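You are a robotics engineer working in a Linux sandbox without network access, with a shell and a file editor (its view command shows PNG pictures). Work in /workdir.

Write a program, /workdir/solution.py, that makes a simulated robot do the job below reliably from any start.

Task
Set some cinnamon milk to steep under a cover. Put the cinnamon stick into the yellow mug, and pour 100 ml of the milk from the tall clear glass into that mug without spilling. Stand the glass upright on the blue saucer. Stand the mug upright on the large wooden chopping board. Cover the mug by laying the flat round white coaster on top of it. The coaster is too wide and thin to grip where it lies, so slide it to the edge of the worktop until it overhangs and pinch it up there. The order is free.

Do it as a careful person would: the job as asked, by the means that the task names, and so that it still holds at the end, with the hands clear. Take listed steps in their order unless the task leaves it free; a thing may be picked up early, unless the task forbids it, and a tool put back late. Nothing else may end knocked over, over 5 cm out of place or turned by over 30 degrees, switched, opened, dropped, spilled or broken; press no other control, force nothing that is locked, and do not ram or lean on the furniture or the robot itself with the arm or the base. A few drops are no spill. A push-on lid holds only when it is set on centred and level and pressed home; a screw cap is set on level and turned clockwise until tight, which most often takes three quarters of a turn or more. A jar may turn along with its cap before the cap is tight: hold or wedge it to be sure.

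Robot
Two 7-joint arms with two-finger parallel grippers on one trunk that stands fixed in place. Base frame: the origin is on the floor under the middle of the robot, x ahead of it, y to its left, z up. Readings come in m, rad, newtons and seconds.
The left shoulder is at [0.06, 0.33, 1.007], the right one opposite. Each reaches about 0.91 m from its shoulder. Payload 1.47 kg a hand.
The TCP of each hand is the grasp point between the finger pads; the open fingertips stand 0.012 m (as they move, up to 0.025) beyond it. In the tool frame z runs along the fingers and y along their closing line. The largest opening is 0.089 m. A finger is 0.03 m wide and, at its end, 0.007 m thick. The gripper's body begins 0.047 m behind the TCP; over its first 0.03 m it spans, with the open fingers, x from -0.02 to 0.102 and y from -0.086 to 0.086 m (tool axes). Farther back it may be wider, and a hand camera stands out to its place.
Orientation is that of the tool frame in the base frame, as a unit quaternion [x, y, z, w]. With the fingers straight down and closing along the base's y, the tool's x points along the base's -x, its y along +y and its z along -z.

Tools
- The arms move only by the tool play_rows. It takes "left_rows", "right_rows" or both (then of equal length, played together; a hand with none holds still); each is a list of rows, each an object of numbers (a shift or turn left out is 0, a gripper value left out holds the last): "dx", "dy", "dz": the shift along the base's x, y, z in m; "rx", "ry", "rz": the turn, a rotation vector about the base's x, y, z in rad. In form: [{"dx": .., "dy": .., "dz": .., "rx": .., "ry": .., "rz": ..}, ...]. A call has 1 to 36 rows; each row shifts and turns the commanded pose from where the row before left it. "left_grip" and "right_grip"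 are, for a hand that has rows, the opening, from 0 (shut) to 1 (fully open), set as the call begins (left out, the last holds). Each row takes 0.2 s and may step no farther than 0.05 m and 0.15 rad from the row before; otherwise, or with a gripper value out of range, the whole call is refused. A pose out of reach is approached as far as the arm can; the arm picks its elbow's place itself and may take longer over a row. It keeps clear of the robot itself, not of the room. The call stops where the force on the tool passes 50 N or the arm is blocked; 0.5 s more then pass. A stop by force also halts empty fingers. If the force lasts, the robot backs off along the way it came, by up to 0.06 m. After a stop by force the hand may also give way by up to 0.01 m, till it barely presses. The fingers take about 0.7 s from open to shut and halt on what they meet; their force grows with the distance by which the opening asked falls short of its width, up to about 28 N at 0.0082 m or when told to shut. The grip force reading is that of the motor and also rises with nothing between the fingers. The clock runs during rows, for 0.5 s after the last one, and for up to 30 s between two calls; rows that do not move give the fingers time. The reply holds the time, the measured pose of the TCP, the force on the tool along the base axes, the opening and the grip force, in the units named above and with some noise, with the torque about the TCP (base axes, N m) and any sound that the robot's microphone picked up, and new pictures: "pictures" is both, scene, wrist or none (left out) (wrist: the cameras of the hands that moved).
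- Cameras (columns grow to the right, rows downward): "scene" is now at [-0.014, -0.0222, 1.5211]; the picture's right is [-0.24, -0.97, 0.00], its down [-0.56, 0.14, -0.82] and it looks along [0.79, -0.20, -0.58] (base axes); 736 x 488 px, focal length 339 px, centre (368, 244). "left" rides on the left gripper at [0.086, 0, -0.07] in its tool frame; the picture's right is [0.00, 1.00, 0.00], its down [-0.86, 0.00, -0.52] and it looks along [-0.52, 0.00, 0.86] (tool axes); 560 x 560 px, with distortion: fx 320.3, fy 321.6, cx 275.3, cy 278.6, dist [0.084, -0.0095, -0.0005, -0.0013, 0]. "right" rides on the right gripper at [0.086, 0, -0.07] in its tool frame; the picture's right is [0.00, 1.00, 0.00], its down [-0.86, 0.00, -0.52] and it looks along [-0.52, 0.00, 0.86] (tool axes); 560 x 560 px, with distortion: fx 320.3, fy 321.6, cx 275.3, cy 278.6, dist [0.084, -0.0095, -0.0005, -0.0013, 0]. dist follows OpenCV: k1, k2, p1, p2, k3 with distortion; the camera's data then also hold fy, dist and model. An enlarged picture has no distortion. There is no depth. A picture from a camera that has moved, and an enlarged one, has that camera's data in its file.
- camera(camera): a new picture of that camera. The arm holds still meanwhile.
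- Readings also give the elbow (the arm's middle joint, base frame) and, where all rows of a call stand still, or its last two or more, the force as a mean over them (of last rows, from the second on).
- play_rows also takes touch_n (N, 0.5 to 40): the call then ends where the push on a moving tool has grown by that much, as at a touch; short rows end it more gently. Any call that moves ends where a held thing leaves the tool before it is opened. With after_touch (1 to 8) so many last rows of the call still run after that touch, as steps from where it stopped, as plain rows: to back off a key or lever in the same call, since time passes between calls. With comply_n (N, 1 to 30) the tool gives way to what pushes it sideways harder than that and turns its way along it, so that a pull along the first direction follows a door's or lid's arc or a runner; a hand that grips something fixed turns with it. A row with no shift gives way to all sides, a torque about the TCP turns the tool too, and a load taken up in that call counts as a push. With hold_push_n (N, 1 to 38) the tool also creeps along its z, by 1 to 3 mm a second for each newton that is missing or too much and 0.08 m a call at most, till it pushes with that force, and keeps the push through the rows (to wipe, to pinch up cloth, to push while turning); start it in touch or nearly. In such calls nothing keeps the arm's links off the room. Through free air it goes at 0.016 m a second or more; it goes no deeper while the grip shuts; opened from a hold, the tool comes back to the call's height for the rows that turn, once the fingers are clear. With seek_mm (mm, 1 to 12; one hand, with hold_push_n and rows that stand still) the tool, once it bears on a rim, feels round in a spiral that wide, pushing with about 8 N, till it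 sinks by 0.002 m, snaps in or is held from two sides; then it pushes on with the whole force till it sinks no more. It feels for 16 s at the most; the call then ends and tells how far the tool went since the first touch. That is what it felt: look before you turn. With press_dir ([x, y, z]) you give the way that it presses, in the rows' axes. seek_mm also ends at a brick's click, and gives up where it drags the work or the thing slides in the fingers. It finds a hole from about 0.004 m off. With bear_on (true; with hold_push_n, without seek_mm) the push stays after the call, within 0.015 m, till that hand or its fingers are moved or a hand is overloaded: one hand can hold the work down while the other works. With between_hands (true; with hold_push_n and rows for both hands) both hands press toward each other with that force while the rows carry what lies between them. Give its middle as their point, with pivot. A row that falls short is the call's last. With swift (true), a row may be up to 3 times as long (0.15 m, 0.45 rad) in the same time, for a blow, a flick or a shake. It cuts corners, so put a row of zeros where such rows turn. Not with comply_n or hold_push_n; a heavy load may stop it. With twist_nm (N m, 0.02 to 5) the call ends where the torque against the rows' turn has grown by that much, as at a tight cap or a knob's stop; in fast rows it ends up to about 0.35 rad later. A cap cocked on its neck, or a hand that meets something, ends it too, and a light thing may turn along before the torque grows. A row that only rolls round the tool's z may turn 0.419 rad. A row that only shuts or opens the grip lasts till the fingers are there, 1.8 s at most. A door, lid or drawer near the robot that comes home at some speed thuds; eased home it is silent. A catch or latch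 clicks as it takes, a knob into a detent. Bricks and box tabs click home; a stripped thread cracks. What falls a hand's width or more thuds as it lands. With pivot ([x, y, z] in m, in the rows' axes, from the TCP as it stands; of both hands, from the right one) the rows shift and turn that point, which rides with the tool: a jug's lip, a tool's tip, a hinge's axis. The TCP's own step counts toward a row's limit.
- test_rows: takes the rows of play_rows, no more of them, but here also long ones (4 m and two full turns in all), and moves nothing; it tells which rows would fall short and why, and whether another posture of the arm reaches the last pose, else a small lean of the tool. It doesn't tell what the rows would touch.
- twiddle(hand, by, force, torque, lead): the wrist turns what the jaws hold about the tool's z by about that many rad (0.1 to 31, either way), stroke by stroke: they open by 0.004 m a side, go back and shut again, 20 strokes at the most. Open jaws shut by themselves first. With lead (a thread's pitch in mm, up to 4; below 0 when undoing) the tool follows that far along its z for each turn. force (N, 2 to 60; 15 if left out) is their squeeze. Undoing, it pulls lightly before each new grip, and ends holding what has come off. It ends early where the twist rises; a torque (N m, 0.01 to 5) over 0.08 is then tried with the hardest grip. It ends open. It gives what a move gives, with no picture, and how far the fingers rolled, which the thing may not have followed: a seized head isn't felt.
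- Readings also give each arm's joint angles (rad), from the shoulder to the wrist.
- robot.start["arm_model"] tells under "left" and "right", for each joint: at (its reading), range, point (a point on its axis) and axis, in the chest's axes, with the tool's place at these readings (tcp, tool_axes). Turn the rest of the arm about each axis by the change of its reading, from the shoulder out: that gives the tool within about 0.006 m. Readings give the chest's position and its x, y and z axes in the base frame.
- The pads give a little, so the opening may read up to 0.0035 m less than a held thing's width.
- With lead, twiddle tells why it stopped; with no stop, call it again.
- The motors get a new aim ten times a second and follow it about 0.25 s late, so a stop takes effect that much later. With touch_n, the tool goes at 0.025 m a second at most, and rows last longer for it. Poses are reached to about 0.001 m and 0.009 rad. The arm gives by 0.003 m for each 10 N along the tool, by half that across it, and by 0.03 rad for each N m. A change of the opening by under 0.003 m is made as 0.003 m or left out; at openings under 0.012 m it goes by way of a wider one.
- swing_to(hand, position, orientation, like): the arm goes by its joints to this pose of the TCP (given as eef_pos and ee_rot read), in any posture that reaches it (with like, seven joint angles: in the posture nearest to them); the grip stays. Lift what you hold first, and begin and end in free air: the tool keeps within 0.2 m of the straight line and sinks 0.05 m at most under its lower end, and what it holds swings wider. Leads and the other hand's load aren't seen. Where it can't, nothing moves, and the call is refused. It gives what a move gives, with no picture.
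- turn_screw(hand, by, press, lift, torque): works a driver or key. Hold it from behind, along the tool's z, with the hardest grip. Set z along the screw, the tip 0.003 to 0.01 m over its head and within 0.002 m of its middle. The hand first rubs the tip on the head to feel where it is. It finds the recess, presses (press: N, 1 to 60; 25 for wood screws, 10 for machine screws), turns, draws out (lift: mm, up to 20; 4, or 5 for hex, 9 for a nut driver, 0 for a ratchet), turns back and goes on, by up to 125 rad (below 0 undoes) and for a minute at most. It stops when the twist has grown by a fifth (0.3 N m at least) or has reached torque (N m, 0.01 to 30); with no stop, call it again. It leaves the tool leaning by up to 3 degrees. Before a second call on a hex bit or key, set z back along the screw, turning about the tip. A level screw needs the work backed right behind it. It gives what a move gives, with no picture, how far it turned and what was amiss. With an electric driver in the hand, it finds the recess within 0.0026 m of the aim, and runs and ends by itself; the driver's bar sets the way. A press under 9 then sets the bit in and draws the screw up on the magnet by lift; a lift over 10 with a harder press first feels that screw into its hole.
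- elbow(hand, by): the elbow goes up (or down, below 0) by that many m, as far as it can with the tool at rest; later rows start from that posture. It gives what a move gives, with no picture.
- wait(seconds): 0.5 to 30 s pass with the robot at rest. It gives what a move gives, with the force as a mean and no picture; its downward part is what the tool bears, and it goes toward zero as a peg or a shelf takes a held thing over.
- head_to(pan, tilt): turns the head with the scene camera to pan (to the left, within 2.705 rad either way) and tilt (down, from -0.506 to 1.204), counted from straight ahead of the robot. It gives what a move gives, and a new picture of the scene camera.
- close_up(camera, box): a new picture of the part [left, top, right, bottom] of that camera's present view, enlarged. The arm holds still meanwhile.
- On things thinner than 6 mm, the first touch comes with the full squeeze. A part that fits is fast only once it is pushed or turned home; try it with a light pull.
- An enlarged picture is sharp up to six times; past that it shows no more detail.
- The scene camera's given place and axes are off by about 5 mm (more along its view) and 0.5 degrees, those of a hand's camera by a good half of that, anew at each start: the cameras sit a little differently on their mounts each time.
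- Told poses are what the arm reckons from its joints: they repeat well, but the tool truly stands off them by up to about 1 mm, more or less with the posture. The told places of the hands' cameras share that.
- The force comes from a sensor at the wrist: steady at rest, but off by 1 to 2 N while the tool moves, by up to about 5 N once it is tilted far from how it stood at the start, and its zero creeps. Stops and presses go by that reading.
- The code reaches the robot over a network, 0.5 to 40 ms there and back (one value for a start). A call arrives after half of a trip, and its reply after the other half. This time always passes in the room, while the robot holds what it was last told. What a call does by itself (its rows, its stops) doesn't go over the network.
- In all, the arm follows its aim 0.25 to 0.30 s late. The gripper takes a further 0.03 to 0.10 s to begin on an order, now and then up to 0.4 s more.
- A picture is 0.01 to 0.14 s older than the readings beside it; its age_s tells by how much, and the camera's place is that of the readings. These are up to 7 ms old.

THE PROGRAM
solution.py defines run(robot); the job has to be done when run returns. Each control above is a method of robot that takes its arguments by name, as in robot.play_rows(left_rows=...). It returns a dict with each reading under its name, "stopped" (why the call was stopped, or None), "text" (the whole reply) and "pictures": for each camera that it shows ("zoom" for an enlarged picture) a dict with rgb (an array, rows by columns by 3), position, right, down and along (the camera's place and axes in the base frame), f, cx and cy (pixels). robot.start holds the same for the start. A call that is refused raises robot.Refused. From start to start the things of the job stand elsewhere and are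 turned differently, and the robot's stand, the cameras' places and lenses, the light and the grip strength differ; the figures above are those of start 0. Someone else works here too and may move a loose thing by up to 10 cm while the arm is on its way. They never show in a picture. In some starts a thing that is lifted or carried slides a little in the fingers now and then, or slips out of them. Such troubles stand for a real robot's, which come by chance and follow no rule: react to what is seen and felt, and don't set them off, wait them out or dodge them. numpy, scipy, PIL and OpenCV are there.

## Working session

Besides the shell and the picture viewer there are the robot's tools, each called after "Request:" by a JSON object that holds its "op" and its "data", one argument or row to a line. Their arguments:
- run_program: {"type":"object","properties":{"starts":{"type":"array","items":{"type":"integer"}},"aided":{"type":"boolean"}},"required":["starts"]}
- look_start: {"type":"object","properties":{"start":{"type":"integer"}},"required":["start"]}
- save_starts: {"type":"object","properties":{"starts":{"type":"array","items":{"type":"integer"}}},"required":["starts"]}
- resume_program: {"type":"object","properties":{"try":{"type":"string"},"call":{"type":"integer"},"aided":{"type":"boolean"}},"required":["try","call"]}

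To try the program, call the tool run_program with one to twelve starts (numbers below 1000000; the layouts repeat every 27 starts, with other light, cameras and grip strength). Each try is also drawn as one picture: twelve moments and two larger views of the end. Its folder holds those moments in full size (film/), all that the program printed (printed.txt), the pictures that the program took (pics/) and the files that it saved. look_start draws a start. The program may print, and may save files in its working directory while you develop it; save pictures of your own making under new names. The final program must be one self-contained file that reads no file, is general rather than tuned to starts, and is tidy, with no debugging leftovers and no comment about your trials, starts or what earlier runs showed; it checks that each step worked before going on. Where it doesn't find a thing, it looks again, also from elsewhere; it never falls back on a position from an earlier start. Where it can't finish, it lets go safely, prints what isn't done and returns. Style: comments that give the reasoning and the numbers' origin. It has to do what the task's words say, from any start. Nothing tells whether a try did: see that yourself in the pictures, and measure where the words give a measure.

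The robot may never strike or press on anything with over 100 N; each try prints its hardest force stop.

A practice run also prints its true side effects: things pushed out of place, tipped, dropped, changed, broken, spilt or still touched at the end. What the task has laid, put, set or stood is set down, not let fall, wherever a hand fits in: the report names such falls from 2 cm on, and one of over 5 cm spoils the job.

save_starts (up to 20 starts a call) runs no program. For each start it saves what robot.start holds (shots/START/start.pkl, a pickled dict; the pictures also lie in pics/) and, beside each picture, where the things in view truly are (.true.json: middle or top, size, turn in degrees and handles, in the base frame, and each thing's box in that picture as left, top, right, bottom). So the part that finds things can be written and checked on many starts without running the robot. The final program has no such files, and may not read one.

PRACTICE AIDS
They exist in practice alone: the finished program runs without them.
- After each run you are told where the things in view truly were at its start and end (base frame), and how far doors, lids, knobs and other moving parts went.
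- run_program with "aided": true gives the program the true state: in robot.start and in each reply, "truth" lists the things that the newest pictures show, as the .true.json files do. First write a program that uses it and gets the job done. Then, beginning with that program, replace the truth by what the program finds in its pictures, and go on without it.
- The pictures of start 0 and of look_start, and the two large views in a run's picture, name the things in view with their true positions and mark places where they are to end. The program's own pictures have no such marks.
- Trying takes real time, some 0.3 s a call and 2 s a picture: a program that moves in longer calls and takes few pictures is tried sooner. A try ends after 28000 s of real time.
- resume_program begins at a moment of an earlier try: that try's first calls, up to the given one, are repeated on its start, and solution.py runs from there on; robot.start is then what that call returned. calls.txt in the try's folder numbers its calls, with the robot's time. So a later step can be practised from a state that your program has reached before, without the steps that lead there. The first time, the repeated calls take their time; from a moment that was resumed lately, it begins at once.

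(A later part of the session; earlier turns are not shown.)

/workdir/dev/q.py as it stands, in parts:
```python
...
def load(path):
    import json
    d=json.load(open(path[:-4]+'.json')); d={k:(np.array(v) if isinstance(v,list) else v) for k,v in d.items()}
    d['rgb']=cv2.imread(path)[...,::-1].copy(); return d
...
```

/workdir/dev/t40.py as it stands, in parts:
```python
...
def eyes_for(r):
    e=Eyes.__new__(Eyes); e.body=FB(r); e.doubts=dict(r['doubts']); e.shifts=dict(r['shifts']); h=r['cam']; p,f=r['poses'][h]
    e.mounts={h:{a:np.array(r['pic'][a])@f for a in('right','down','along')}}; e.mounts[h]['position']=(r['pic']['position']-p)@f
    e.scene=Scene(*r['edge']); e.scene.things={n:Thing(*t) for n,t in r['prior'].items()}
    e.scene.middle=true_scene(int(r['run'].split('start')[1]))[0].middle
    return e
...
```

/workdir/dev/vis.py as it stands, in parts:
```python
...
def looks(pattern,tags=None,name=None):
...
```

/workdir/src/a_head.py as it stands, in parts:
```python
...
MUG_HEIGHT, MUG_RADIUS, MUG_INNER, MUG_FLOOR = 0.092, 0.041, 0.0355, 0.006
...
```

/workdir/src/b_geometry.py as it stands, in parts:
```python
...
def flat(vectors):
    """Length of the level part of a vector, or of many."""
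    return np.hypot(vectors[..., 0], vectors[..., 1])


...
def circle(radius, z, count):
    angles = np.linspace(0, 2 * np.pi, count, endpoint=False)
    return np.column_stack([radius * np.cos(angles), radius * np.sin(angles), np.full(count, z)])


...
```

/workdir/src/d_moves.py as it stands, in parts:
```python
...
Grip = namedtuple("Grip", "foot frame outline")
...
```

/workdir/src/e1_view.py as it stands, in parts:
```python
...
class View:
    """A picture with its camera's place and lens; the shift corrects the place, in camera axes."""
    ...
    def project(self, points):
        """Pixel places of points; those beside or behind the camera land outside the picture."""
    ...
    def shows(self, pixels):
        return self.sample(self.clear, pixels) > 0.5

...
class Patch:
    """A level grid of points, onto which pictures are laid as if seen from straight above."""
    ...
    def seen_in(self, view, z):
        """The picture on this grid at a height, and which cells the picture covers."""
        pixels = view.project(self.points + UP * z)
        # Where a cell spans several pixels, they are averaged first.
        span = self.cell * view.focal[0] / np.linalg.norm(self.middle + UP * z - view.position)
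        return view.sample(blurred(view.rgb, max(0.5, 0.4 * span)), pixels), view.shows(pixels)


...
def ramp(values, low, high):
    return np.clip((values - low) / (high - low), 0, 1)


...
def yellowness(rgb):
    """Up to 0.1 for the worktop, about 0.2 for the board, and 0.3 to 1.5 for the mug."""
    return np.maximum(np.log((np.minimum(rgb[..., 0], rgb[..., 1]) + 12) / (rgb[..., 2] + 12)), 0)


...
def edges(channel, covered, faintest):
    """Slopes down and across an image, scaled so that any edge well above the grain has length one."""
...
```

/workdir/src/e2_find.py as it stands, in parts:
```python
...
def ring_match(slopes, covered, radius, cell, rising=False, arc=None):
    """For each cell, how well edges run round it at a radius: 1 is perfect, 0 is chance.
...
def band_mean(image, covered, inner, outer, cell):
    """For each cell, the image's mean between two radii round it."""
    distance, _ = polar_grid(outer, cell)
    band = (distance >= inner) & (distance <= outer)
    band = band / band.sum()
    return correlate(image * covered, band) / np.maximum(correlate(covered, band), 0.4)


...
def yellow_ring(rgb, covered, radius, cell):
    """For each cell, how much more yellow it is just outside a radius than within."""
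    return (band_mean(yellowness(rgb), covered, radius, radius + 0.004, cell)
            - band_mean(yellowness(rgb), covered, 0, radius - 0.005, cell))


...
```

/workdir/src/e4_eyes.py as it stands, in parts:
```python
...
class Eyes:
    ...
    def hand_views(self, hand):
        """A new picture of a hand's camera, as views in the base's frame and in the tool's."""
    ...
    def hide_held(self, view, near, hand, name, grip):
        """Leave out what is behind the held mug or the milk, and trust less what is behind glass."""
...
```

```bash
cd /workdir; cat src/f_body.py; head -270 src/g_job.py
```

```text
# ---------------------------------------------------------------------------------------------
# Driving the robot
# ---------------------------------------------------------------------------------------------

# The most that a row of 0.2 s shifts and turns; the robot allows 0.05 m and 0.15 rad.
BRISK, CAREFUL = (0.04, 0.14), (0.022, 0.08)


class Body:
    """The robot's controls, with its newest readings kept."""

    def __init__(self, robot):
        self.robot, self.readings = robot, robot.start
        self.arms = {hand: Arm(robot.start, hand) for hand in HANDS}
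        self.trail = []             # the legs gone through since a thing was last gripped

    def call(self, control, **arguments):
        try:
            reply = getattr(self.robot, control)(**arguments)
        except self.robot.Refused as refusal:
            raise Trouble(f"{control} was refused: {refusal}") from refusal
        if "left_eef_pos" in reply:
            self.readings = reply
        return reply

    def pose(self, hand):
        return (np.array(self.readings[hand + "_eef_pos"]),
                Rotation.from_quat(self.readings[hand + "_ee_rot"]).as_matrix())

    def joints(self, hand):
        return np.array(self.readings[hand + "_joint angles"])

    def width(self, hand):
        return self.readings[hand + "_gripper_width"]

    def play(self, hand, steps, **extras):
        """Play rows of (shift, turn), 36 to a call. Returns why they stopped, or None."""
        rows = [dict(zip(("dx", "dy", "dz", "rx", "ry", "rz"), map(float, step))) for step in steps]
        for first in range(0, len(rows), 36):
            reply = self.call("play_rows", **{hand + "_rows": rows[first:first + 36]}, **extras)
            if reply["stopped"]:
                return reply["stopped"]
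        return None

    def steps_through(self, hand, legs, pace, eased):
        place, frame = self.pose(hand)
        steps = []
        for leg in legs:
            whole = np.r_[leg.place - place, turn_between(frame, leg.frame)]
            size = max(np.linalg.norm(whole[:3]) / pace[0], np.linalg.norm(whole[3:]) / pace[1])
            # An eased leg follows half a cosine, whose top speed is pi / 2 times its mean.
            marks = np.linspace(0, 1, int(size * (np.pi / 2 if eased else 1)) + 2)
            steps += list(np.outer(np.diff((1 - np.cos(np.pi * marks)) / 2 if eased else marks), whole))
            place, frame = leg.place, leg.frame
        return steps

    def move(self, hand, legs, pace=BRISK, eased=True):
        """Go through the legs and make sure of having arrived."""
        # The arm trails its aim by 0.3 s, so a still row lets the last reading catch up.
        stopped = self.play(hand, self.steps_through(hand, legs, pace, eased) + [np.zeros(6)])
        place, frame = self.pose(hand)
        if stopped:
            raise Trouble(f"the {hand} arm was stopped: {stopped}")
        if (np.linalg.norm(place - legs[-1].place) > 0.01
                or np.linalg.norm(turn_between(frame, legs[-1].frame)) > 3 * DEG):
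            raise Trouble(f"the {hand} arm fell short")
        self.trail += legs

    def feel(self, hand, legs, force, step=0.005):
        """Creep through the legs until the force on the tool changes. Returns whether it did."""
        stopped = self.play(hand, self.steps_through(hand, legs, (step, 0.04), False), touch_n=force)
        if stopped and "as much as was asked" not in stopped:
            raise Trouble(f"the {hand} arm was stopped: {stopped}")
        return bool(stopped)

    def shifted(self, hand, shift):
        place, frame = self.pose(hand)
        return Leg(place + shift, frame, self.width(hand))

    def grip(self, hand, opening):
        """Set the jaws and return their width once they have come to rest."""
        self.play(hand, np.zeros((5, 6)), **{hand + "_grip": float(np.clip(opening / OPEN, 0, 1))})
        return self.width(hand)

    def swing(self, hand, joints, stride=1.4):
        """Go to a posture, in strides short enough that the robot keeps to the line that was checked."""
        start = self.joints(hand)
        for posture in np.linspace(start, joints, int(np.abs(joints - start).max() / stride) + 2)[1:]:
            place, frame, _, _ = self.arms[hand].forward(posture[None])
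            try:
                reply = self.call("swing_to", hand=hand, position=place[0].tolist(), like=posture.tolist(),
                                  orientation=Rotation.from_matrix(frame[0]).as_quat().tolist())
            except Trouble:
                # The robot refuses a stride on which the tool would stray far from a straight line.
                if stride < 0.4:
                    raise
                return self.swing(hand, joints, stride / 2)
            if reply["stopped"]:
                raise Trouble(f"the {hand} arm was stopped: {reply['stopped']}")

    def picture(self, camera):
        return self.call("camera", camera=camera)["pictures"][camera]


# ---------------------------------------------------------------------------------------------
# The job
# ---------------------------------------------------------------------------------------------

# What a hand holds, with the choices that have been made for it.
Held = namedtuple("Held", "name hand choice")

UNDONE = {"mug": "the mug is not on the board", "milk": "the milk is not poured",
          "glass": "the glass is not on the saucer", "stick": "the stick is not in the mug",
          "coaster": "the mug is not covered"}


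class Job:
    def __init__(self, robot):
        self.body = Body(robot)
        self.eyes = Eyes(self.body)
        self.scene = self.eyes.scene
        self.moves = Moves(self.scene, self.body.arms)
        self.busy = set(HANDS)      # the arms that are not parked
        self.held = None
        self.tried = []             # the orientations in which the present step has been begun
        self.stick_let_go = False   # whether the stick has been let go inside the mug

    # ----- getting about -----

    def planner(self, hand, leeway=0.0, **further):
        arms, other = self.body.arms, HANDS[1 - HANDS.index(hand)]
        resting = robot_obstacles(arms, hand, parked(arms[other], other, self.scene))
        return Planner(hand, arms[hand], {**self.scene.obstacles(), **resting, **further}, leeway)

    def plans(self, stages, breadth, hands=HANDS):
        """Plans for a whole step, by either arm from any posture, best first."""
        return sorted((plan for hand in hands for plan in
                       self.planner(hand).search(stages, self.body.joints(hand), {}, True, breadth)),
                      key=lambda plan: plan.cost)

    def onward(self, hand, stages, choice):
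        """The legs and choices of the next stage, such that the later ones can follow from it."""
        # A fresh look may put a thing a few millimetres nearer to the hand than it was planned for.
        for breadth, leeway in ((20, 0.0), (120, 0.0), (120, 0.005)):
            plans = self.planner(hand, leeway).search(stages, self.body.joints(hand), choice, False, breadth)
            if plans:
                return plans[0].stages[0]
        raise Trouble(f"the {hand} arm has no clear way on from where it is")

    def way_to(self, hand, joints):
        """Postures through which an arm can swing clear to the given one, or None."""
        start, plain = self.body.joints(hand), self.planner(hand)
        # Things may be moved unseen, so a way higher than the tallest of them comes first.
        high = self.planner(hand, unseen=self.scene.slab(0.0, 2.0, TOP + GLASS_HEIGHT))
        ends_high = high.clearance(np.array([start, joints]), OPEN).min() > 0
        return ends_high and high.swing_way(start, joints) or plain.swing_way(start, joints)

    def park(self, hands=HANDS):
        for hand in hands:
            if hand in self.busy:
                way = self.way_to(hand, parked(self.body.arms[hand], hand, self.scene))
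                if not way:
                    raise Trouble(f"the {hand} arm has no clear way back")
                for posture in way:
                    self.body.swing(hand, posture)
                self.busy.discard(hand)

    def begin(self, stages, hands=HANDS):
        """Swing the best-placed arm to where a step begins, with the other one parked."""
        for breadth in (30, 150):
            for plan in self.plans(stages, breadth, hands):
                way = self.way_to(plan.hand, plan.first)
                if way:
                    self.park([hand for hand in HANDS if hand != plan.hand])
                    self.busy.add(plan.hand)
                    self.body.grip(plan.hand, plan.stages[0][0][0].width)
                    for posture in way:
                        self.body.swing(plan.hand, posture)
                    trace("begin", plan.hand, plan.cost, plan.first, len(way))
                    return plan.hand
        raise NoWay("neither arm has a clear way")

    # ----- looking about -----

    def look_out(self, point, wanted=(), hands=HANDS):
        """Look down at a point with a hand's camera. Returns the names of the things that show."""
        try:
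            return self.eyes.look_round(self.begin([partial(self.moves.look_out, point)], hands), wanted)
        except NoWay:
            return set()

    def survey(self):
        """Find everything afresh: with the head, then from close above, then along the whole worktop."""
        scene = self.scene
        self.park()
        glimpsed = self.eyes.survey()
        wanted = set(FINDERS) - ({"stick"} if scene.spiced else set())
        # Over the open worktop each hand's camera also gets a clear sight of its own fingers.
        for hand in HANDS:
            for depth in (0.28, 0.36):
                if not self.eyes.calibrated(hand):
                    wanted -= self.look_out(scene.spot(scene.middle, depth), wanted, [hand])
        for name in FINDERS:
            if name in wanted and name in scene.things:
                wanted -= self.look_out(scene.things[name].foot, wanted)
        for aside in (0.15, -0.15, 0.42, -0.42):
            for depth in (0.12, 0.32):
                if wanted:
                    wanted -= self.look_out(scene.spot(scene.middle + aside, depth), wanted)
        scene.missing = wanted - glimpsed - ({"mug"} if scene.covered() else set())
        # A stick that was let go in the mug and lies nowhere else is hidden by the mug's wall.
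        if "stick" in scene.missing and self.stick_let_go:
            scene.spice()

    def find(self, hand, name):
        """Look at a thing that has to be there. Returns by how much its place has changed."""
        change = self.eyes.look_at(hand, name)
        if change is None:
            raise Trouble(f"the {name} is not where it was")
        return change

    def moved(self, hand, name):
        """Whether what the held thing is brought to has moved; the hand may well hide it."""
        return (self.eyes.look_at(hand, name, (self.held.name, self.held.choice["grip"])) or 0.0) > 0.02

    # ----- taking hold -----

    def reach(self, name, stages):
        """Do a step's first stage, which ends just before a thing, and see that it is still there."""
        stages = [partial(self.moves.afresh, list(self.tried), stages[0])] + stages[1:]
        hand = self.begin(stages)
        self.tried.append(self.body.pose(hand)[1])
        self.eyes.look_round(hand)
        for _ in range(3):
            legs, choice = self.onward(hand, stages, {})
            self.body.move(hand, legs)
            if self.find(hand, name) < 0.02:
                return hand, choice
        raise Trouble(f"the {name} does not stay where it is seen")

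    def close_on(self, hand, name, choice):
        # The full squeeze comes 0.0082 under a thing's width. Asking for no less than that keeps
        # the jaws from shoving the thing about, should it slip from between them.
        found = self.body.grip(hand, WIDTHS[name] - 0.011)
        trace("grip", name, found, self.body.readings[hand + "_finger_force"])
        if abs(found - WIDTHS[name] + 0.001) > 0.0045:
            raise Trouble(f"the jaws shut to {found:.3f} m, which is not the {name}")
        self.held = Held(name, hand, choice)
        self.body.trail = [self.body.shifted(hand, 0)]

    def still_held(self):
        name, hand, _ = self.held
        if abs(self.body.width(hand) - WIDTHS[name] + 0.001) > 0.0045:
            self.held = None
            raise Trouble(f"the {name} has slipped out of the fingers")

    def let_go(self, hand, opening):
        self.body.grip(hand, opening)
        self.held = None

    # ----- the mug and the glass -----

    def regard(self, hand, name, choice):
        """See how the held vessel sits in the fingers now."""
        self.still_held()
        seen = self.eyes.seat(hand, name, choice["grip"])
        grip, (place, frame) = seen or choice["grip"], self.body.pose(hand)
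        choice = {**choice, "grip": grip, "seen": bool(seen), "foot": place + frame @ grip.foot,
                  "azimuth": bearing(frame @ grip.frame[:, 0])}
        self.held = Held(name, hand, choice)
        return choice

    def secure(self, hand, name, choice, limits=(0.016, 7 * DEG)):
        """As regard, but a vessel that has slid or turned far is not taken any further."""
        choice = self.regard(hand, name, choice)
        if not choice["seen"] or any(slip(choice["first grip"], choice["grip"]) > limits):
            raise Trouble(f"the {name} has slid in the fingers")
        return choice

    def unshifted(self, hand, name, choice):
        """For pouring, any slide is too much: the glass may also have turned by more than can be seen."""
        return self.secure(hand, name, choice, (0.003, 1 * DEG))

    def gauge(self, hand):
        """Measure the milk in the glass before the hand, from higher up if need be."""
        for _ in range(3):
            if self.eyes.gauge(hand):
                return True
            self.body.move(hand, [self.body.shifted(hand, UP * 0.02)])
        return False

    def pick_vessel(self, name, later):
        take = partial(self.moves.take_vessel, name)
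        hand, choice = self.reach(name, [partial(self.moves.reach_vessel, name), take] + later)
        if name == "glass" and not self.gauge(hand) and self.scene.milk is None:
            raise Trouble("the milk's surface does not show")
        (before, around), choice = self.onward(hand, [take] + later, choice)
        self.body.move(hand, [before])
        if self.body.feel(hand, [around], 6.0):
            raise Trouble(f"the fingers met something on their way round the {name}")
        self.body.move(hand, [around])
        self.close_on(hand, name, choice)
        upright, choice = choice["grip"].frame, self.regard(hand, name, choice)
        choice["first grip"] = choice["grip"]._replace(frame=upright)
        self.body.move(hand, [self.body.shifted(hand, UP * 0.02)], CAREFUL)
        return hand, self.secure(hand, name, choice)

    def up_to_saucer(self, hand, legs, grip):
        """The legs as far as to where a carried vessel comes next to the saucer, or None if it does not."""
        saucer, last = self.scene.things.get("saucer"), self.body.shifted(hand, 0)

        def gap(leg):
            return flat(leg.place + leg.frame @ grip.foot - saucer.foot) - SAUCER_RADIUS - MUG_RADIUS

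        if saucer and gap(last) > 0.025:
            for done, (start, end) in enumerate(zip([last] + legs, legs)):
                for share in np.linspace(0, 1, 100):
                    part = end._replace(place=start.place + share * (end.place - start.place),
                                        frame=turn(share * turn_between(start.frame, end.frame)) @ start.frame)
                    if gap(part) < 0.01:
                        return legs[:done] + [part]
        return None

    def convey(self, hand, name, stages, choice, check):
        """Carry a vessel through a stage, all but its last leg, and check it on the way.

        A vessel that slips lands and drags, which changes the force by about its weight, 3 N. One
        that only slides lower would push the light saucer along unfelt, so it is checked before that.
        """
        for _ in range(7):
            legs, planned = self.onward(hand, stages, choice)
            partway = self.up_to_saucer(hand, legs[:-1], choice["grip"])
            jolted = self.body.feel(hand, partway or legs[:-1], 2.8)
            trace("convey", name, jolted, self.body.readings["time_s"], self.body.readings[hand + "_force"], self.body.readings[hand + "_finger_force"])
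            if not jolted and not partway:
                return check(hand, name, planned), planned["foot"]
            self.body.call("wait", seconds=1.0)
            choice = check(hand, name, choice)
        raise Trouble(f"the {name} keeps meeting something")

    def stand(self, hand, name, spot, choice):
        """Lower the held vessel onto a spot, let go, withdraw, and see that it stands there."""
        axes = turn(UP * choice["azimuth"])
        over, under = (carrying(choice["grip"], spot + UP * rise, axes, 0) for rise in (0.012, -0.012))
        self.body.feel(hand, [over], 2.8)
        if not self.body.feel(hand, [under], 2.5, 0.0015):
            raise Trouble(f"the {name} met nothing to stand on")
        # The ground is met within 0.003 of the reckoned height; the saucer's rim is 0.013 over its well.
        if self.body.pose(hand)[0][2] > over.place[2] - 0.005:
            self.body.move(hand, [self.body.shifted(hand, UP * 0.01)], CAREFUL)
            raise Trouble(f"the {name} met something on its way down")
        trace("stood", name, self.body.pose(hand)[0] - under.place - UP * 0.012, self.body.readings[hand + "_force"])
        self.eyes.expect(name, Thing(spot, choice["azimuth"] + choice["handle"]))
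        self.let_go(hand, OPEN)
        legs, _ = self.onward(hand, [partial(self.moves.leave_vessel, name)],
                              {**choice, "leg": self.body.shifted(hand, 0)})
        self.body.move(hand, legs[:1], CAREFUL)
        self.body.move(hand, [self.body.shifted(hand, UP * 0.04)])
        self.find(hand, name)
        if name == "glass":
            self.gauge(hand)
        self.body.move(hand, legs[1:])

    def put_stages(self, name, spots):
        return [partial(self.moves.put_vessel, name, spots), partial(self.moves.leave_vessel, name)]

    def deliver(self, hand, name, spots, base, choice):
        """Take the held vessel to the best of the spots on a base, which may have been moved meanwhile."""
        for _ in range(3):
            choice, aim = self.convey(hand, name, self.put_stages(name, spots()), choice, self.secure)
            if not self.moved(hand, base):
                spot = min((spot for spot, _ in spots()), key=lambda spot: flat(spot - aim))
                return self.stand(hand, name, spot, choice)
        raise Trouble(f"the {base} does not stay where it is seen")
```

```bash
cd /workdir; tail -n +271 src/g_job.py
```

```text
    def mug_to_board(self):
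        hand, choice = self.pick_vessel("mug", self.put_stages("mug", self.moves.board_spots()))
        self.deliver(hand, "mug", self.moves.board_spots, "board", choice)

    def glass_to_saucer(self):
        hand, choice = self.pick_vessel("glass", self.put_stages("glass", self.moves.saucer_spots()))
        self.deliver(hand, "glass", self.moves.saucer_spots, "saucer", choice)

    # ----- pouring -----

    def tilt(self, hand, choice):
        return np.arccos(min(1.0, (self.body.pose(hand)[1] @ choice["grip"].frame)[2, 2]))

    def tip(self, hand, choice, end, knee=MOST_TILT):
        """Turn the glass about its lip: 12 degrees a second, but 3.5 beyond a knee, where milk runs."""
        start = self.tilt(hand, choice)
        tilts = np.r_[np.arange(0.0, knee, 2.5 * DEG), np.arange(knee, MOST_TILT, 0.7 * DEG)]
        tilts = tilts[(tilts > min(start, end)) & (tilts < max(start, end))]
        # Going back is done twice as fast, which cuts the stream off cleanly.
        tilts = np.r_[tilts if end > start else tilts[::-2], end]
        self.body.move(hand, [self.moves.tipped(choice, tilt) for tilt in tilts], CAREFUL, eased=False)

    def pour(self, hand, choice):
        """Tip the glass until what is to stay in it stands level with its lip."""
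        scene = self.scene
        keep = max(scene.filled - DOSE, 0.0)
        knee, end = tilt_that_keeps(scene.milk) - 9 * DEG, tilt_that_keeps(keep)
        try:
            # A last look before any milk runs.
            self.tip(hand, choice, knee, knee)
            self.unshifted(hand, "glass", choice)
            if self.moved(hand, "mug"):
                raise Trouble("the mug is no longer under the glass's lip")
            # A degree is 6 ml and the arm misses by up to half a degree; a short last move makes that up.
            self.tip(hand, choice, end - 1.5 * DEG, knee)
            trace("tilt", (end - 1.5 * DEG) / DEG, self.tilt(hand, choice) / DEG)
            self.tip(hand, choice, end, knee)
            self.body.call("wait", seconds=4.0)
            trace("tilt", end / DEG, self.tilt(hand, choice) / DEG, "keep", keep, "slant", choice["slant"] / DEG)
            scene.milk = keep
            self.tip(hand, choice, knee, knee)
            self.regard(hand, "glass", choice)
        finally:
            # A glass that has slid is righted as it sits now, or its foot would come down on the board.
            if self.held:
                self.tip(hand, {**choice, "grip": self.held.choice["grip"]}, 0.0, knee)

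    def pour_milk(self):
        """Pour and stand the glass on the saucer. Its gauging there tells whether more has to follow."""
        later = [self.moves.bring_glass, self.moves.tip_glass]
        later += self.put_stages("glass", self.moves.saucer_spots())
        hand, choice = self.pick_vessel("glass", later)
        if not self.scene.poured():
            for _ in range(3):
                choice, _ = self.convey(hand, "glass", later, choice, self.unshifted)
                if not self.moved(hand, "mug"):
                    break
            else:
                raise Trouble("the mug does not stay where it is seen")
            self.pour(hand, choice)
            choice = self.secure(hand, "glass", self.held.choice)
        self.deliver(hand, "glass", self.moves.saucer_spots, "saucer", choice)

    # ----- the stick -----

    def stick_to_mug(self):
        stages = [self.moves.reach_stick, self.moves.take_stick, self.moves.bring_stick, self.moves.put_stick]
        hand, choice = self.reach("stick", stages)
        (over, down, lifted, raised), choice = self.onward(hand, stages[1:], choice)
        self.body.move(hand, [over, down._replace(place=down.place + UP * 0.008)])
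        if not self.body.feel(hand, [down._replace(place=down.place - UP * 0.006)], 3.0, 0.0012):
            raise Trouble("the fingertips did not meet the worktop beside the stick")
        trace("stick touch", self.body.pose(hand)[0] - down.place, self.body.readings[hand + "_force"])
        self.body.move(hand, [self.body.shifted(hand, UP * 0.0015)])
        self.close_on(hand, "stick", choice)
        self.body.move(hand, [lifted, raised])
        for _ in range(3):
            self.still_held()
            legs, choice = self.onward(hand, stages[2:], choice)
            self.body.move(hand, legs)
            self.still_held()
            if not self.moved(hand, "mug"):
                break
        else:
            raise Trouble("the mug does not stay where it is seen")
        (over, inside, out, high), choice = self.onward(hand, stages[3:], choice)
        self.body.move(hand, [over])
        touched = self.body.feel(hand, [inside], 2.5)
        trace("stick in", touched, self.body.pose(hand)[0] - inside.place, self.body.readings[hand + "_force"])
        if touched and self.body.pose(hand)[0][2] > inside.place[2] + 0.025:
            raise Trouble("the stick met something on its way into the mug")
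        self.let_go(hand, STICK_WIDTH + 0.007)
        self.stick_let_go = True
        del self.scene.things["stick"]
        self.body.move(hand, [out], CAREFUL)
        self.eyes.look_round(hand)
        self.body.move(hand, [high])
        if not self.scene.spiced:
            self.look_out(self.scene.things["mug"].foot)
        if not self.scene.spiced:
            raise Trouble("the stick does not show in the mug")

    # ----- the coaster -----

    def cover_stages(self):
        return [self.moves.reach_overhang, self.moves.pinch_coaster, self.moves.bring_coaster,
                self.moves.lay_coaster]

    def overhang_places(self):
        """Places along the edge from which the coaster can be pinched and laid on, with their costs."""
        scene, coaster, places = self.scene, self.scene.things["coaster"], []
        for aside in (0.0, 0.04, -0.04, 0.09, -0.09, 0.15, -0.15):
            along = coaster.foot @ scene.leftward + aside
            scene.things["coaster"] = Thing(scene.spot(along, OVERHANG_DEPTH), 0.0)
            places += [(along, plan.cost + 4 * abs(aside)) for plan in self.plans(self.cover_stages(), 12)[:1]]
        scene.things["coaster"] = coaster
        return places

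    def overhangs(self):
        """Whether the lower finger has 0.008 of room between the worktop and where it is to pinch."""
        return self.scene.covered() or self.scene.depth(self.scene.things["coaster"].foot) < PINCH_RADIUS - 0.008

    def slide_coaster(self):
        stages = [self.moves.reach_coaster, partial(self.moves.slide_coaster, self.overhang_places())]
        hand, choice = self.reach("coaster", stages)
        (over, down, drawn, off, high), choice = self.onward(hand, stages[1:], choice)
        self.body.move(hand, [over])
        if not self.body.feel(hand, [down._replace(place=down.place - UP * 0.004)], 3.0, 0.0012):
            raise Trouble("the fingertips did not meet the coaster")
        trace("press", self.body.pose(hand)[0] - down.place, self.body.readings[hand + "_force"])
        # The rubber tips grip the coaster better than it grips the worktop, at any push.
        slide = self.body.shifted(hand, at_height(drawn.place - down.place, 0.0))
        stopped = self.body.play(hand, self.body.steps_through(hand, [slide], (0.01, 0.1), True),
                                 hold_push_n=6.0, press_dir=[0, 0, -1])
        trace("drawn", stopped, self.body.pose(hand)[0] - drawn.place, self.body.readings[hand + "_force"])
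        self.eyes.expect("coaster", Thing(choice["foot"], 0.0))
        self.body.move(hand, [self.body.shifted(hand, off.place - drawn.place), high])
        self.look_out(choice["foot"] + self.scene.inward * 0.03)

    def cover_mug(self):
        stages = self.cover_stages()
        hand, choice = self.reach("coaster", stages)
        if not self.overhangs():
            raise Trouble("the coaster no longer overhangs")
        (before, around, lifted), choice = self.onward(hand, stages[1:], choice)
        self.body.move(hand, [before])
        if self.body.feel(hand, [around], 3.0, 0.004):
            raise Trouble("the fingers met something on their way round the coaster")
        self.body.move(hand, [around])
        self.close_on(hand, "coaster", choice)
        self.body.move(hand, [lifted], CAREFUL)
        for _ in range(3):
            self.still_held()
            place, frame = self.body.pose(hand)
            legs, choice = self.onward(hand, stages[2:], {**choice, "foot": place + frame @ choice["grip"].foot})
            self.body.move(hand, legs, CAREFUL)
            self.still_held()
            if not self.moved(hand, "mug"):
                break
        else:
            raise Trouble("the mug does not stay where it is seen")
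        (over, laid, back, high), choice = self.onward(hand, stages[3:], choice)
        self.body.move(hand, [over], CAREFUL)
        touched = self.body.feel(hand, [laid._replace(place=laid.place - UP * 0.004)], 2.0, 0.0012)
        trace("laid", touched, self.body.pose(hand)[0] - laid.place, self.body.readings[hand + "_force"])
        if not touched:
            raise Trouble("the coaster did not meet the mug's rim")
        self.let_go(hand, 0.025)
        self.eyes.expect("coaster", Thing(self.scene.things["mug"].foot + UP * MUG_HEIGHT, 0.0))
        self.body.move(hand, [back], CAREFUL)
        self.body.move(hand, [high])

    # ----- the whole -----

    def put_down(self, passed_over):
        """Stand a held vessel on one of the nearest free spots; take the stick or the coaster back."""
        self.still_held()
        name, hand, choice = self.held
        if name in SIDE_GRIPS:
            choice = self.regard(hand, name, choice)
            stages = self.put_stages(name, self.scene.free_spots(name, choice["foot"])[passed_over:])
            choice, spot = self.convey(hand, name, stages, choice, self.regard)
            self.stand(hand, name, spot, choice)
        else:
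            origin, *trail = self.body.trail
            self.body.move(hand, trail[::-1] + [origin._replace(place=origin.place + UP * 0.015)], CAREFUL)
            self.body.feel(hand, [origin], 2.5, 0.0015)
            self.let_go(hand, PINCH_OPENING)

    def clear_hands(self):
        """Put down what is held, then take the hands back and up, out of whatever they may be round."""
        for attempt in range(4):
            try:
                if self.held and attempt:
                    self.body.move(self.held.hand, [self.body.shifted(self.held.hand, UP * 0.03)], CAREFUL)
                if self.held:
                    self.put_down(attempt)
            except Exception as trouble:
                print(f"Trouble: {trouble}.")
                trace("TROUBLE", repr(trouble), __import__("traceback").format_exc() if not isinstance(trouble, Trouble) else "")
        if self.held:
            self.body.feel(self.held.hand, [self.body.shifted(self.held.hand, -UP * 0.3)], 3.0, 0.003)
            self.let_go(self.held.hand, OPEN)
        for hand in self.busy:
            place, frame = self.body.pose(hand)
            if place[2] < HIGH - 0.02:
                wide = self.body.width(hand) > 0.05
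                self.body.grip(hand, OPEN if wide else max(self.body.width(hand), 0.025))
                # Level fingers may lie under something; steep ones have nothing over them.
                back = place + (UP * 0.01 - at_height(frame[:, 2], 0) * STAND_OFF if wide or frame[2, 2] > -0.2
                                else UP * 0.05)
                self.body.move(hand, [Leg(back, frame, OPEN), self.moves.overhead(hand, back, frame, OPEN)], CAREFUL)

    def lacks(self):
        """The parts of the job that do not hold, as far as is known."""
        scene, things = self.scene, self.scene.things

        def on(upper, lower, reach):
            return scene.knows(upper, lower) and flat(things[upper].foot - things[lower].foot) < reach

        # The saucer's well and the coaster's brim leave the glass and the mug 0.015 and 0.025 of play.
        holds = {"mug": scene.knows("mug", "board") and scene.on_board(things["mug"].foot, MUG_RADIUS + 0.03),
                 "milk": scene.poured(), "glass": on("glass", "saucer", 0.014), "stick": scene.spiced,
                 "coaster": on("coaster", "mug", 0.015)}
        return {part for part in holds if not holds[part]}

    def next_steps(self):
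        """The steps that may come next, best first; a later one may clear the way for an earlier."""
        scene, lacks = self.scene, self.lacks()
        is_open = scene.knows("mug") and not scene.covered()
        overhangs, filled = scene.knows("coaster") and self.overhangs(), lacks - {"glass"} == {"coaster"}
        can_place = is_open and scene.knows("board")
        # As a last resort, a mug that was pushed aside on the board goes back to where it is handiest.
        astray = can_place and all(flat(spot - scene.things["mug"].foot) > 0.02
                                   for spot, _ in self.moves.board_spots())
        steps = ((self.mug_to_board, "mug" in lacks and can_place),
                 (self.stick_to_mug, "stick" in lacks and is_open and scene.knows("stick")),
                 (self.pour_milk, "milk" in lacks and is_open and scene.knows("glass", "saucer")),
                 (self.glass_to_saucer, "glass" in lacks and scene.knows("glass", "saucer")),
                 (self.cover_mug, filled and overhangs),
                 (self.slide_coaster, is_open and scene.knows("coaster") and (filled or not overhangs)),
                 (self.mug_to_board, "mug" not in lacks and astray))
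        return [step for step, due in steps if due]

    def advance(self):
        """Do the first step for which there is a way. Returns whether there was one."""
        for step in self.next_steps():
            try:
                trace("STEP", step.__name__, self.body.readings["time_s"])
                step()
                self.tried.clear()
                return True
            except NoWay:
                trace("NOWAY")
                continue
        return False

    def work(self):
        """One round: look at everything, then go on from step to step. Returns whether any was done."""
        self.clear_hands()
        self.survey()
        steps = 0
        while steps < 8 and self.advance():
            steps += 1
        return steps > 0

    def do(self):
        """Work in rounds until a fresh look leaves nothing to do; a trouble only ends its round."""
        for _ in range(16):
            try:
                if not self.work():
                    break
            except Exception as trouble:    # also a fit that breaks down on an odd picture
                print(f"Trouble: {trouble}.")
                trace("TROUBLE", repr(trouble), self.body.readings["time_s"], __import__("traceback").format_exc() if not isinstance(trouble, Trouble) else "")
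        try:
            self.clear_hands()
            self.park()
        except Exception as trouble:
            print(f"Trouble: {trouble}.")
        if self.lacks():
            print("Not done: " + "; ".join(UNDONE[part] for part in UNDONE if part in self.lacks()) + ".")
        else:
            print(f"Done: {self.scene.filled - self.scene.milk:.0f} ml of milk steep under the coaster.")


def run(robot):
    try:
        job = Job(robot)
    except Trouble as trouble:
        print(f"Nothing is done: {trouble}.")
    else:
        job.do()
```

```bash
cd /workdir/dev; cat t67.py; ls -la /tmp/m1.pkl /tmp/m2.pkl; cat ed.py; cat logger.py; cat summ.sh
```

```text
exec(open('t40.py').read().split("if __name__")[0])
def variants(view,patch,z):
    rgb,cov=patch.seen_in(view,z+MUG_HEIGHT); y=yellowness(rgb); sl=edges(y,cov,0.03); c=patch.cell
    base=ring_match(sl,cov,MUG_INNER,c,rising=True); yr=ramp(yellow_ring(rgb,cov,MUG_INNER,c),0.04,0.16)
    pure=(np.abs(np.log((rgb[...,0]+12)/(rgb[...,1]+12)))<0.25)
    share=band_mean((y>0.3)&pure,cov,MUG_INNER,MUG_INNER+0.004,c)
    blue=band_mean(warmth(rgb)<-0.3,cov,0,MUG_INNER-0.005,c)
    return base*yr,share,blue
out=[]
for r in looks(sys.argv[1]):
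    if 'prior' not in r or 'mug' not in r['prior'] or 'mug' not in r['T'] or r['tag'] in('seat','gauge') or r['cam']=='scene' or r.get('name')=='mug': continue
    if 'coaster' in r['prior'] and r['prior']['coaster'][0][2]>0.96: continue
    t=r['T']['mug'].foot; z=0.928 if t[2]>0.92 else 0.91
    if r['cam']=='zoom': view=View(r['pic'])
    else:
        e=eyes_for(r); e.scene.milk=160; view,near=e.hand_views(r['cam'])
        if r.get('name'): e.hide_held(view,near,r['cam'],r['name'],Grip(*r['grip']))
    patch=Patch(t,0,(0.19,0.19),0.0012)
    if not patch.seen_in(view,z+MUG_HEIGHT)[1].any(): continue
    m,share,blue=variants(view,patch,z); d=flat(patch.points-t)
    i=np.unravel_index(np.argmax(np.where(d<0.016,m,-9)),m.shape); j=np.unravel_index(np.argmax(np.where(d>0.03,m,-9)),m.shape)
    m2=m*ramp(blue,0.3,0.1); k=np.unravel_index(np.argmax(np.where(d>0.03,m2,-9)),m.shape)
    out.append((r['id'],r['cam']=='zoom',r.get('name'),'pour' in r['stack'],m[i],share[i],blue[i],m[j],share[j],blue[j],d[j],m2[k],share[k],d[k]))
pickle.dump(out,open(sys.argv[2],'wb'))
-rw-r--r-- 1 agent agent 138358 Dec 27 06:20 /tmp/m1.pkl
-rw-r--r-- 1 agent agent 122878 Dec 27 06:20 /tmp/m2.pkl
def sub(f,a,b,n=1):
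    s=open('/workdir/src/'+f).read(); assert s.count(a)>=1,(f,a); assert n==0 or s.count(a)==n,(f,a,s.count(a)); open('/workdir/src/'+f,'w').write(s.replace(a,b))
def between(f,a,b,new):
    s=open('/workdir/src/'+f).read(); i=s.index(a); j=s.index(b,i) if b else len(s); open('/workdir/src/'+f,'w').write(s[:i]+new+s[j:])


# ---- development only: log every picture with the program's state, and the truth if aided
import pickle, traceback, time as _time
NAMES={'board':'large chopping board','mug':'yellow mug','glass':'tall glass','saucer':'saucer','coaster':'coaster','stick':'cinnamon stick'}
_call=Body.call; _job=[]
def _logged(s,control,**kw):
    r=_call(s,control,**kw); _logged.c+=1
    if control in('play_rows','swing_to','wait'):
        h=kw.get('hand') or ('right' if 'right_rows' in kw else 'left' if 'left_rows' in kw else (_job[0].held.hand if _job and _job[0].held else 'left'))
        with open('moves.txt','a') as f: print(_logged.c,r['time_s'],control,h,'/'.join(x.name for x in traceback.extract_stack()[-6:-2]),r[h+'_eef_pos'],r[h+'_joint angles'],r[h+'_force'],r[h+'_gripper_width'],r[h+'_finger_force'],r['stopped'],file=f)
    for cam,p in (r.get('pictures') or {}).items():
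        pic=dict(p); pic['rgb']=cv2.imencode('.png',p['rgb'])[1]; j=_job[0] if _job else None
        st=[f.name for f in traceback.extract_stack()]
        rec=dict(tag=[n for n in st if n in('look_round','look_at','seat','gauge','survey','find_worktop')][-1],stack=st[st.index('run')+1:-2],cam=cam,pic=pic,truth=r.get('truth'),time=s.readings['time_s'],
                 poses={h:s.pose(h) for h in HANDS},widths={h:s.width(h) for h in HANDS},joints={h:s.joints(h) for h in HANDS})
        if j: rec.update(prior={n:tuple(t) for n,t in j.scene.things.items()},edge=(j.scene.facing,j.scene.edge),shifts=dict(j.eyes.shifts),doubts=dict(j.eyes.doubts),
                         name=j.held and j.held.name,grip=j.held and tuple(j.held.choice['grip']))
        with open('looks.pkl','ab') as f: pickle.dump(rec,f)
        _logged.n+=1; trace('PIC',_logged.n,cam,'/'.join(rec['stack'][2:]),'t=%.1f'%rec['time'])
    return r
_logged.n=0; _logged.c=0; Body.call=_logged
def run(robot):
    j=Job(robot); _job.append(j); j.do()
    trace('END',j.body.readings['time_s'],'cpu',_time.process_time(),{n:np.round(t.foot,4).tolist() for n,t in j.scene.things.items()})
#!/bin/bash
# summary of runs: troubles, doses
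for d in /workdir/runs/$1_start*; do echo "$(basename $d): $(grep -c . $d/calls.txt) calls | $(cat $d/printed.txt | tr '\n' ' ' | cut -c1-400)"; done
```

```bash
cd /workdir/dev; cat > t68.py <<'E'
import pickle,numpy as np
o=pickle.load(open('/tmp/m1.pkl','rb'))+pickle.load(open('/tmp/m2.pkl','rb'))
print(len(o))
import collections
g=collections.defaultdict(list)
for r in o: g[(r[1],r[2],r[3])].append(r)
for k,v in g.items():
    a=np.array([x[4:] for x in v],float)
    print(k,len(v),'true',np.percentile(a[:,0],[0,2,10,50]).round(2),'share',np.percentile(a[a[:,0]>0.4,1],[0,2,10,50]).round(2) if (a[:,0]>0.4).any() else None)
    f=a[a[:,3]>0.36]
    if len(f): print('    false>0.36',len(f),'score',np.percentile(f[:,3],[50,90,100]).round(2),'share',np.percentile(f[:,4],[10,50,90,100]).round(2),'dist',np.percentile(f[:,6],[10,50,90]).round(3))
print()
for r in sorted(o,key=lambda r:-(r[7]-r[4]))[:40]:
    print(r[0],r[1:4],np.round(r[4:11],2))
E
python t68.py
```

```text
1464
(False, None, False) 1039 true [ 0.    0.   -0.    0.79] share [0.51 0.72 0.84 0.96]
    false>0.36 259 score [0.4  0.47 0.55] share [-0.    0.36  0.6   1.  ] dist [0.075 0.098 0.193]
(False, 'stick', False) 57 true [0.13 0.66 0.83 0.89] share [0.77 0.79 0.87 0.96]
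    false>0.36 32 score [0.4  0.47 0.5 ] share [-0.    0.    0.09  0.66] dist [0.081 0.176 0.201]
(False, 'glass', False) 124 true [0.   0.   0.   0.44] share [0.57 0.59 0.66 0.81]
    false>0.36 31 score [0.4  0.48 0.52] share [-0.    0.    0.46  0.68] dist [0.078 0.168 0.206]
(False, 'glass', True) 66 true [0.26 0.32 0.38 0.65] share [0.64 0.67 0.76 0.89]
    false>0.36 20 score [0.42 0.47 0.51] share [-0.    0.05  0.19  0.27] dist [0.062 0.137 0.215]
(False, 'coaster', False) 55 true [0.68 0.69 0.73 0.86] share [0.68 0.7  0.74 0.93]
    false>0.36 43 score [0.39 0.44 0.51] share [0.04 0.28 0.51 0.59] dist [0.075 0.084 0.103]
(True, 'glass', False) 18 true [ 0.    0.   -0.    0.29] share [0.58 0.59 0.6  0.91]
(True, None, False) 103 true [0.  0.  0.  0.8] share [0.76 0.78 0.85 0.92]
    false>0.36 31 score [0.46 0.5  0.51] share [0.   0.72 0.81 0.92] dist [0.073 0.084 0.127]
(True, 'glass', True) 1 true [0.02 0.02 0.02 0.02] share None
    false>0.36 1 score [0.36 0.36 0.36] share [0. 0. 0. 0.] dist [0.138 0.138 0.138]
(True, 'stick', False) 1 true [0.92 0.92 0.92 0.92] share [0.96 0.96 0.96 0.96]
    false>0.36 1 score [0.4 0.4 0.4] share [0. 0. 0. 0.] dist [0.132 0.132 0.132]

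032_6:52 (False, None, False) [ 0.    0.07  0.    0.55 -0.    0.    0.19]
037_141:54 (False, None, False) [0.   0.9  0.   0.54 0.27 0.   0.19]
037_136:95 (False, None, False) [-0.    0.7   0.    0.5   0.21  0.    0.19]
034_110:59 (False, None, False) [-0.    0.69  0.    0.5   0.39  0.    0.17]
037_137:70 (False, None, False) [-0.    0.69  0.    0.48  0.39  0.    0.19]
034_109:43 (False, None, False) [-0.    0.73  0.    0.48  0.52  0.    0.19]
033_4:23 (False, None, False) [ 0.    0.   -0.    0.47 -0.    0.96  0.19]
037_132:77 (False, None, False) [-0.    0.73  0.    0.47  0.37  0.    0.17]
036_114:99 (False, None, False) [0.   0.7  0.   0.47 0.45 0.   0.13]
034_113:46 (False, None, False) [-0.    0.75  0.    0.47  1.    0.    0.17]
033_22:41 (False, None, False) [ 0.   -0.    0.    0.46  0.    0.    0.15]
032_5:69 (False, None, False) [-0.    0.81 -0.    0.46  1.    0.    0.17]
033_23:64 (False, None, False) [-0.   -0.   -0.    0.46 -0.    0.56  0.15]
036_119:58 (False, None, False) [-0.    0.74  0.    0.45  0.95  0.    0.22]
034_112:24 (False, None, False) [ 0.   -0.   -0.    0.44  0.47 -0.    0.06]
037_138:22 (False, None, False) [0.   0.   0.   0.44 0.22 0.12 0.14]
037_139:24 (False, None, False) [ 0.   -0.    0.    0.44  0.7   0.    0.06]
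033_21:26 (False, None, False) [-0.   -0.    0.    0.44  0.56  0.    0.16]
033_24:46 (False, None, False) [ 0.   -0.    0.    0.44  0.77  0.    0.1 ]
033_4:36 (False, None, False) [-0.    0.   -0.    0.44  0.84  0.    0.1 ]
034_109:42 (False, None, False) [ 0.   -0.    0.    0.43  0.85  0.    0.1 ]
037_135:73 (False, None, False) [-0.   -0.    0.    0.43  0.28 -0.    0.11]
032_15:44 (False, None, False) [0.   0.   0.   0.43 0.76 0.   0.09]
036_128:44 (False, None, False) [-0.    0.68  0.    0.42  0.56  0.    0.19]
033_24:47 (False, None, False) [-0.    0.72  0.    0.42  0.53  0.    0.19]
033_1:63 (False, None, False) [-0.    0.    0.    0.41  0.58  0.    0.11]
036_123:48 (False, None, False) [ 0.   -0.    0.    0.41  0.28  0.    0.09]
033_25:42 (False, None, False) [-0.    0.71  0.    0.41  0.42  0.    0.17]
037_132:76 (False, None, False) [0.   0.   0.   0.41 0.83 0.   0.1 ]
037_137:49 (False, None, False) [-0.   -0.   -0.    0.4   0.24  0.    0.18]
037_137:20 (False, None, False) [ 0.   -0.    0.    0.4  -0.    0.36  0.16]
033_26:64 (False, 'glass', False) [ 0.   -0.    0.    0.4   0.39  0.    0.22]
034_110:20 (False, None, False) [ 0.    0.   -0.    0.4  -0.    0.33  0.17]
036_129:21 (False, None, False) [-0.    0.    0.    0.4   0.14  0.    0.16]
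037_139:54 (False, None, False) [ 0.02  0.5  -0.    0.42  0.88  0.    0.1 ]
034_115:40 (False, 'glass', False) [ 0.    0.   -0.    0.4   0.17  0.    0.14]
034_118:47 (False, None, False) [-0.    0.76  0.    0.4   0.48  0.    0.09]
036_129:47 (False, None, False) [ 0.   -0.    0.    0.39  0.05  0.    0.16]
037_140:44 (False, None, False) [-0.    0.78  0.    0.39  0.71  0.    0.15]
036_117:63 (False, None, False) [-0.    0.81  0.    0.39  0.47  0.    0.2 ]
```

```bash
cd /workdir/dev; export OMP_NUM_THREADS=1; cat t40.py; cat > t69.py <<'E'
exec(open('t40.py').read().split("if __name__")[0])
def variants(view,patch,z):
    rgb,cov=patch.seen_in(view,z+MUG_HEIGHT); y=yellowness(rgb); sl=edges(y,cov,0.03); c=patch.cell
    base=ring_match(sl,cov,MUG_INNER,c,rising=True); yr=ramp(yellow_ring(rgb,cov,MUG_INNER,c),0.04,0.16)
    pure=(np.abs(np.log((rgb[...,0]+12)/(rgb[...,1]+12)))<0.25)
    share=band_mean((y>0.3)&pure,cov,MUG_INNER,MUG_INNER+0.004,c)
    return base*yr,base*yr*ramp(share,0.3,0.6),base*yr*ramp(share,0.4,0.7)
out=[]
for r in looks(sys.argv[1]):
    if 'prior' not in r or 'mug' not in r['prior'] or 'mug' not in r['T'] or r['tag'] in('seat','gauge') or r['cam']=='scene' or r.get('name')=='mug': continue
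    if 'coaster' in r['T'] and r['T']['coaster'].foot[2]>0.96 and r.get('name')!='coaster': continue
    if 'coaster' in r['prior'] and r['prior']['coaster'][0][2]>0.96: continue
    t=r['T']['mug'].foot; z=0.928 if t[2]>0.92 else 0.91
    if r['cam']=='zoom': view=View(r['pic'])
    else:
        e=eyes_for(r); e.scene.milk=160; view,near=e.hand_views(r['cam'])
        if r.get('name'): e.hide_held(view,near,r['cam'],r['name'],Grip(*r['grip']))
    patch=Patch(t,0,(0.19,0.19),0.0012)
    if not patch.seen_in(view,z+MUG_HEIGHT)[1].any(): continue
    d=flat(patch.points-t); vis=view.shows(view.project(t+circle(MUG_INNER,MUG_HEIGHT,40))).mean()
    row=[r['id'],r['cam']=='zoom',r.get('name'),'/'.join(r['stack'][3:]),vis]
    for m in variants(view,patch,z):
        j=np.unravel_index(np.argmax(np.where(d>0.03,m,-9)),m.shape)
        row+=[m[d<0.016].max(),m[j],d[j]]
    out.append(row)
pickle.dump(out,open(sys.argv[2],'wb'))
E
(python t69.py '03[234]_start*' /tmp/n1.pkl & python t69.py '03[67]_start*' /tmp/n2.pkl; wait) 2>&1 | tail
```

```text
# replay the logged "moved" looks
exec(open('vis.py').read())
import re
class FB:
    def __init__(s,r): s.r=r
    def picture(s,h): return s.r['pic']
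    def width(s,h): return s.r['widths'][h]
    def pose(s,h): return s.r['poses'][h]
def eyes_for(r):
    e=Eyes.__new__(Eyes); e.body=FB(r); e.doubts=dict(r['doubts']); e.shifts=dict(r['shifts']); h=r['cam']; p,f=r['poses'][h]
    e.mounts={h:{a:np.array(r['pic'][a])@f for a in('right','down','along')}}; e.mounts[h]['position']=(r['pic']['position']-p)@f
    e.scene=Scene(*r['edge']); e.scene.things={n:Thing(*t) for n,t in r['prior'].items()}
    e.scene.middle=true_scene(int(r['run'].split('start')[1]))[0].middle
    return e
if __name__=='__main__':
  out=[]
  def trace(*a):
    if a[0]=='  sight': out.append(a)
  for pat in sys.argv[1:]:
    milk={}
    for r in looks(pat):
        if 'moved' not in r['stack'] or r['cam'] not in HANDS: continue
        if r['run'] not in milk:
            g=re.findall(r'^gauge (\S+) (\S+)',open('../runs/'+r['run']+'/trace.txt').read(),re.M); milk[r['run']]=next((float(a) for a,b in g if float(b)>.48),160)
        e=eyes_for(r); held=r['name']; tgt={'mug':'board','stick':'mug','coaster':'mug','glass':'saucer' if 'deliver' in r['stack'] else 'mug'}[held]
        e.scene.milk=milk[r['run']]-(100 if tgt=='saucer' else 0)
        class NoHead(Exception): pass
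        def hv(p): raise NoHead
        e.head_views=hv; out.clear(); before=e.scene.things[tgt].foot
        try: ch=e.look_at(r['cam'],tgt,(held,Grip(*r['grip'])))
        except NoHead: ch=None
        t=r['T'].get(tgt); a=out[0]
        print(r['id'],held,'->',tgt,'knee' if 'pour' in r['stack'] else '','score %.2f'%a[2],'raw err %s'%(t and round(1000*flat(a[4]-t.foot))),'prior err %s'%(t and round(1000*flat(before-t.foot))),'change',ch if ch is None else round(1000*ch))
```

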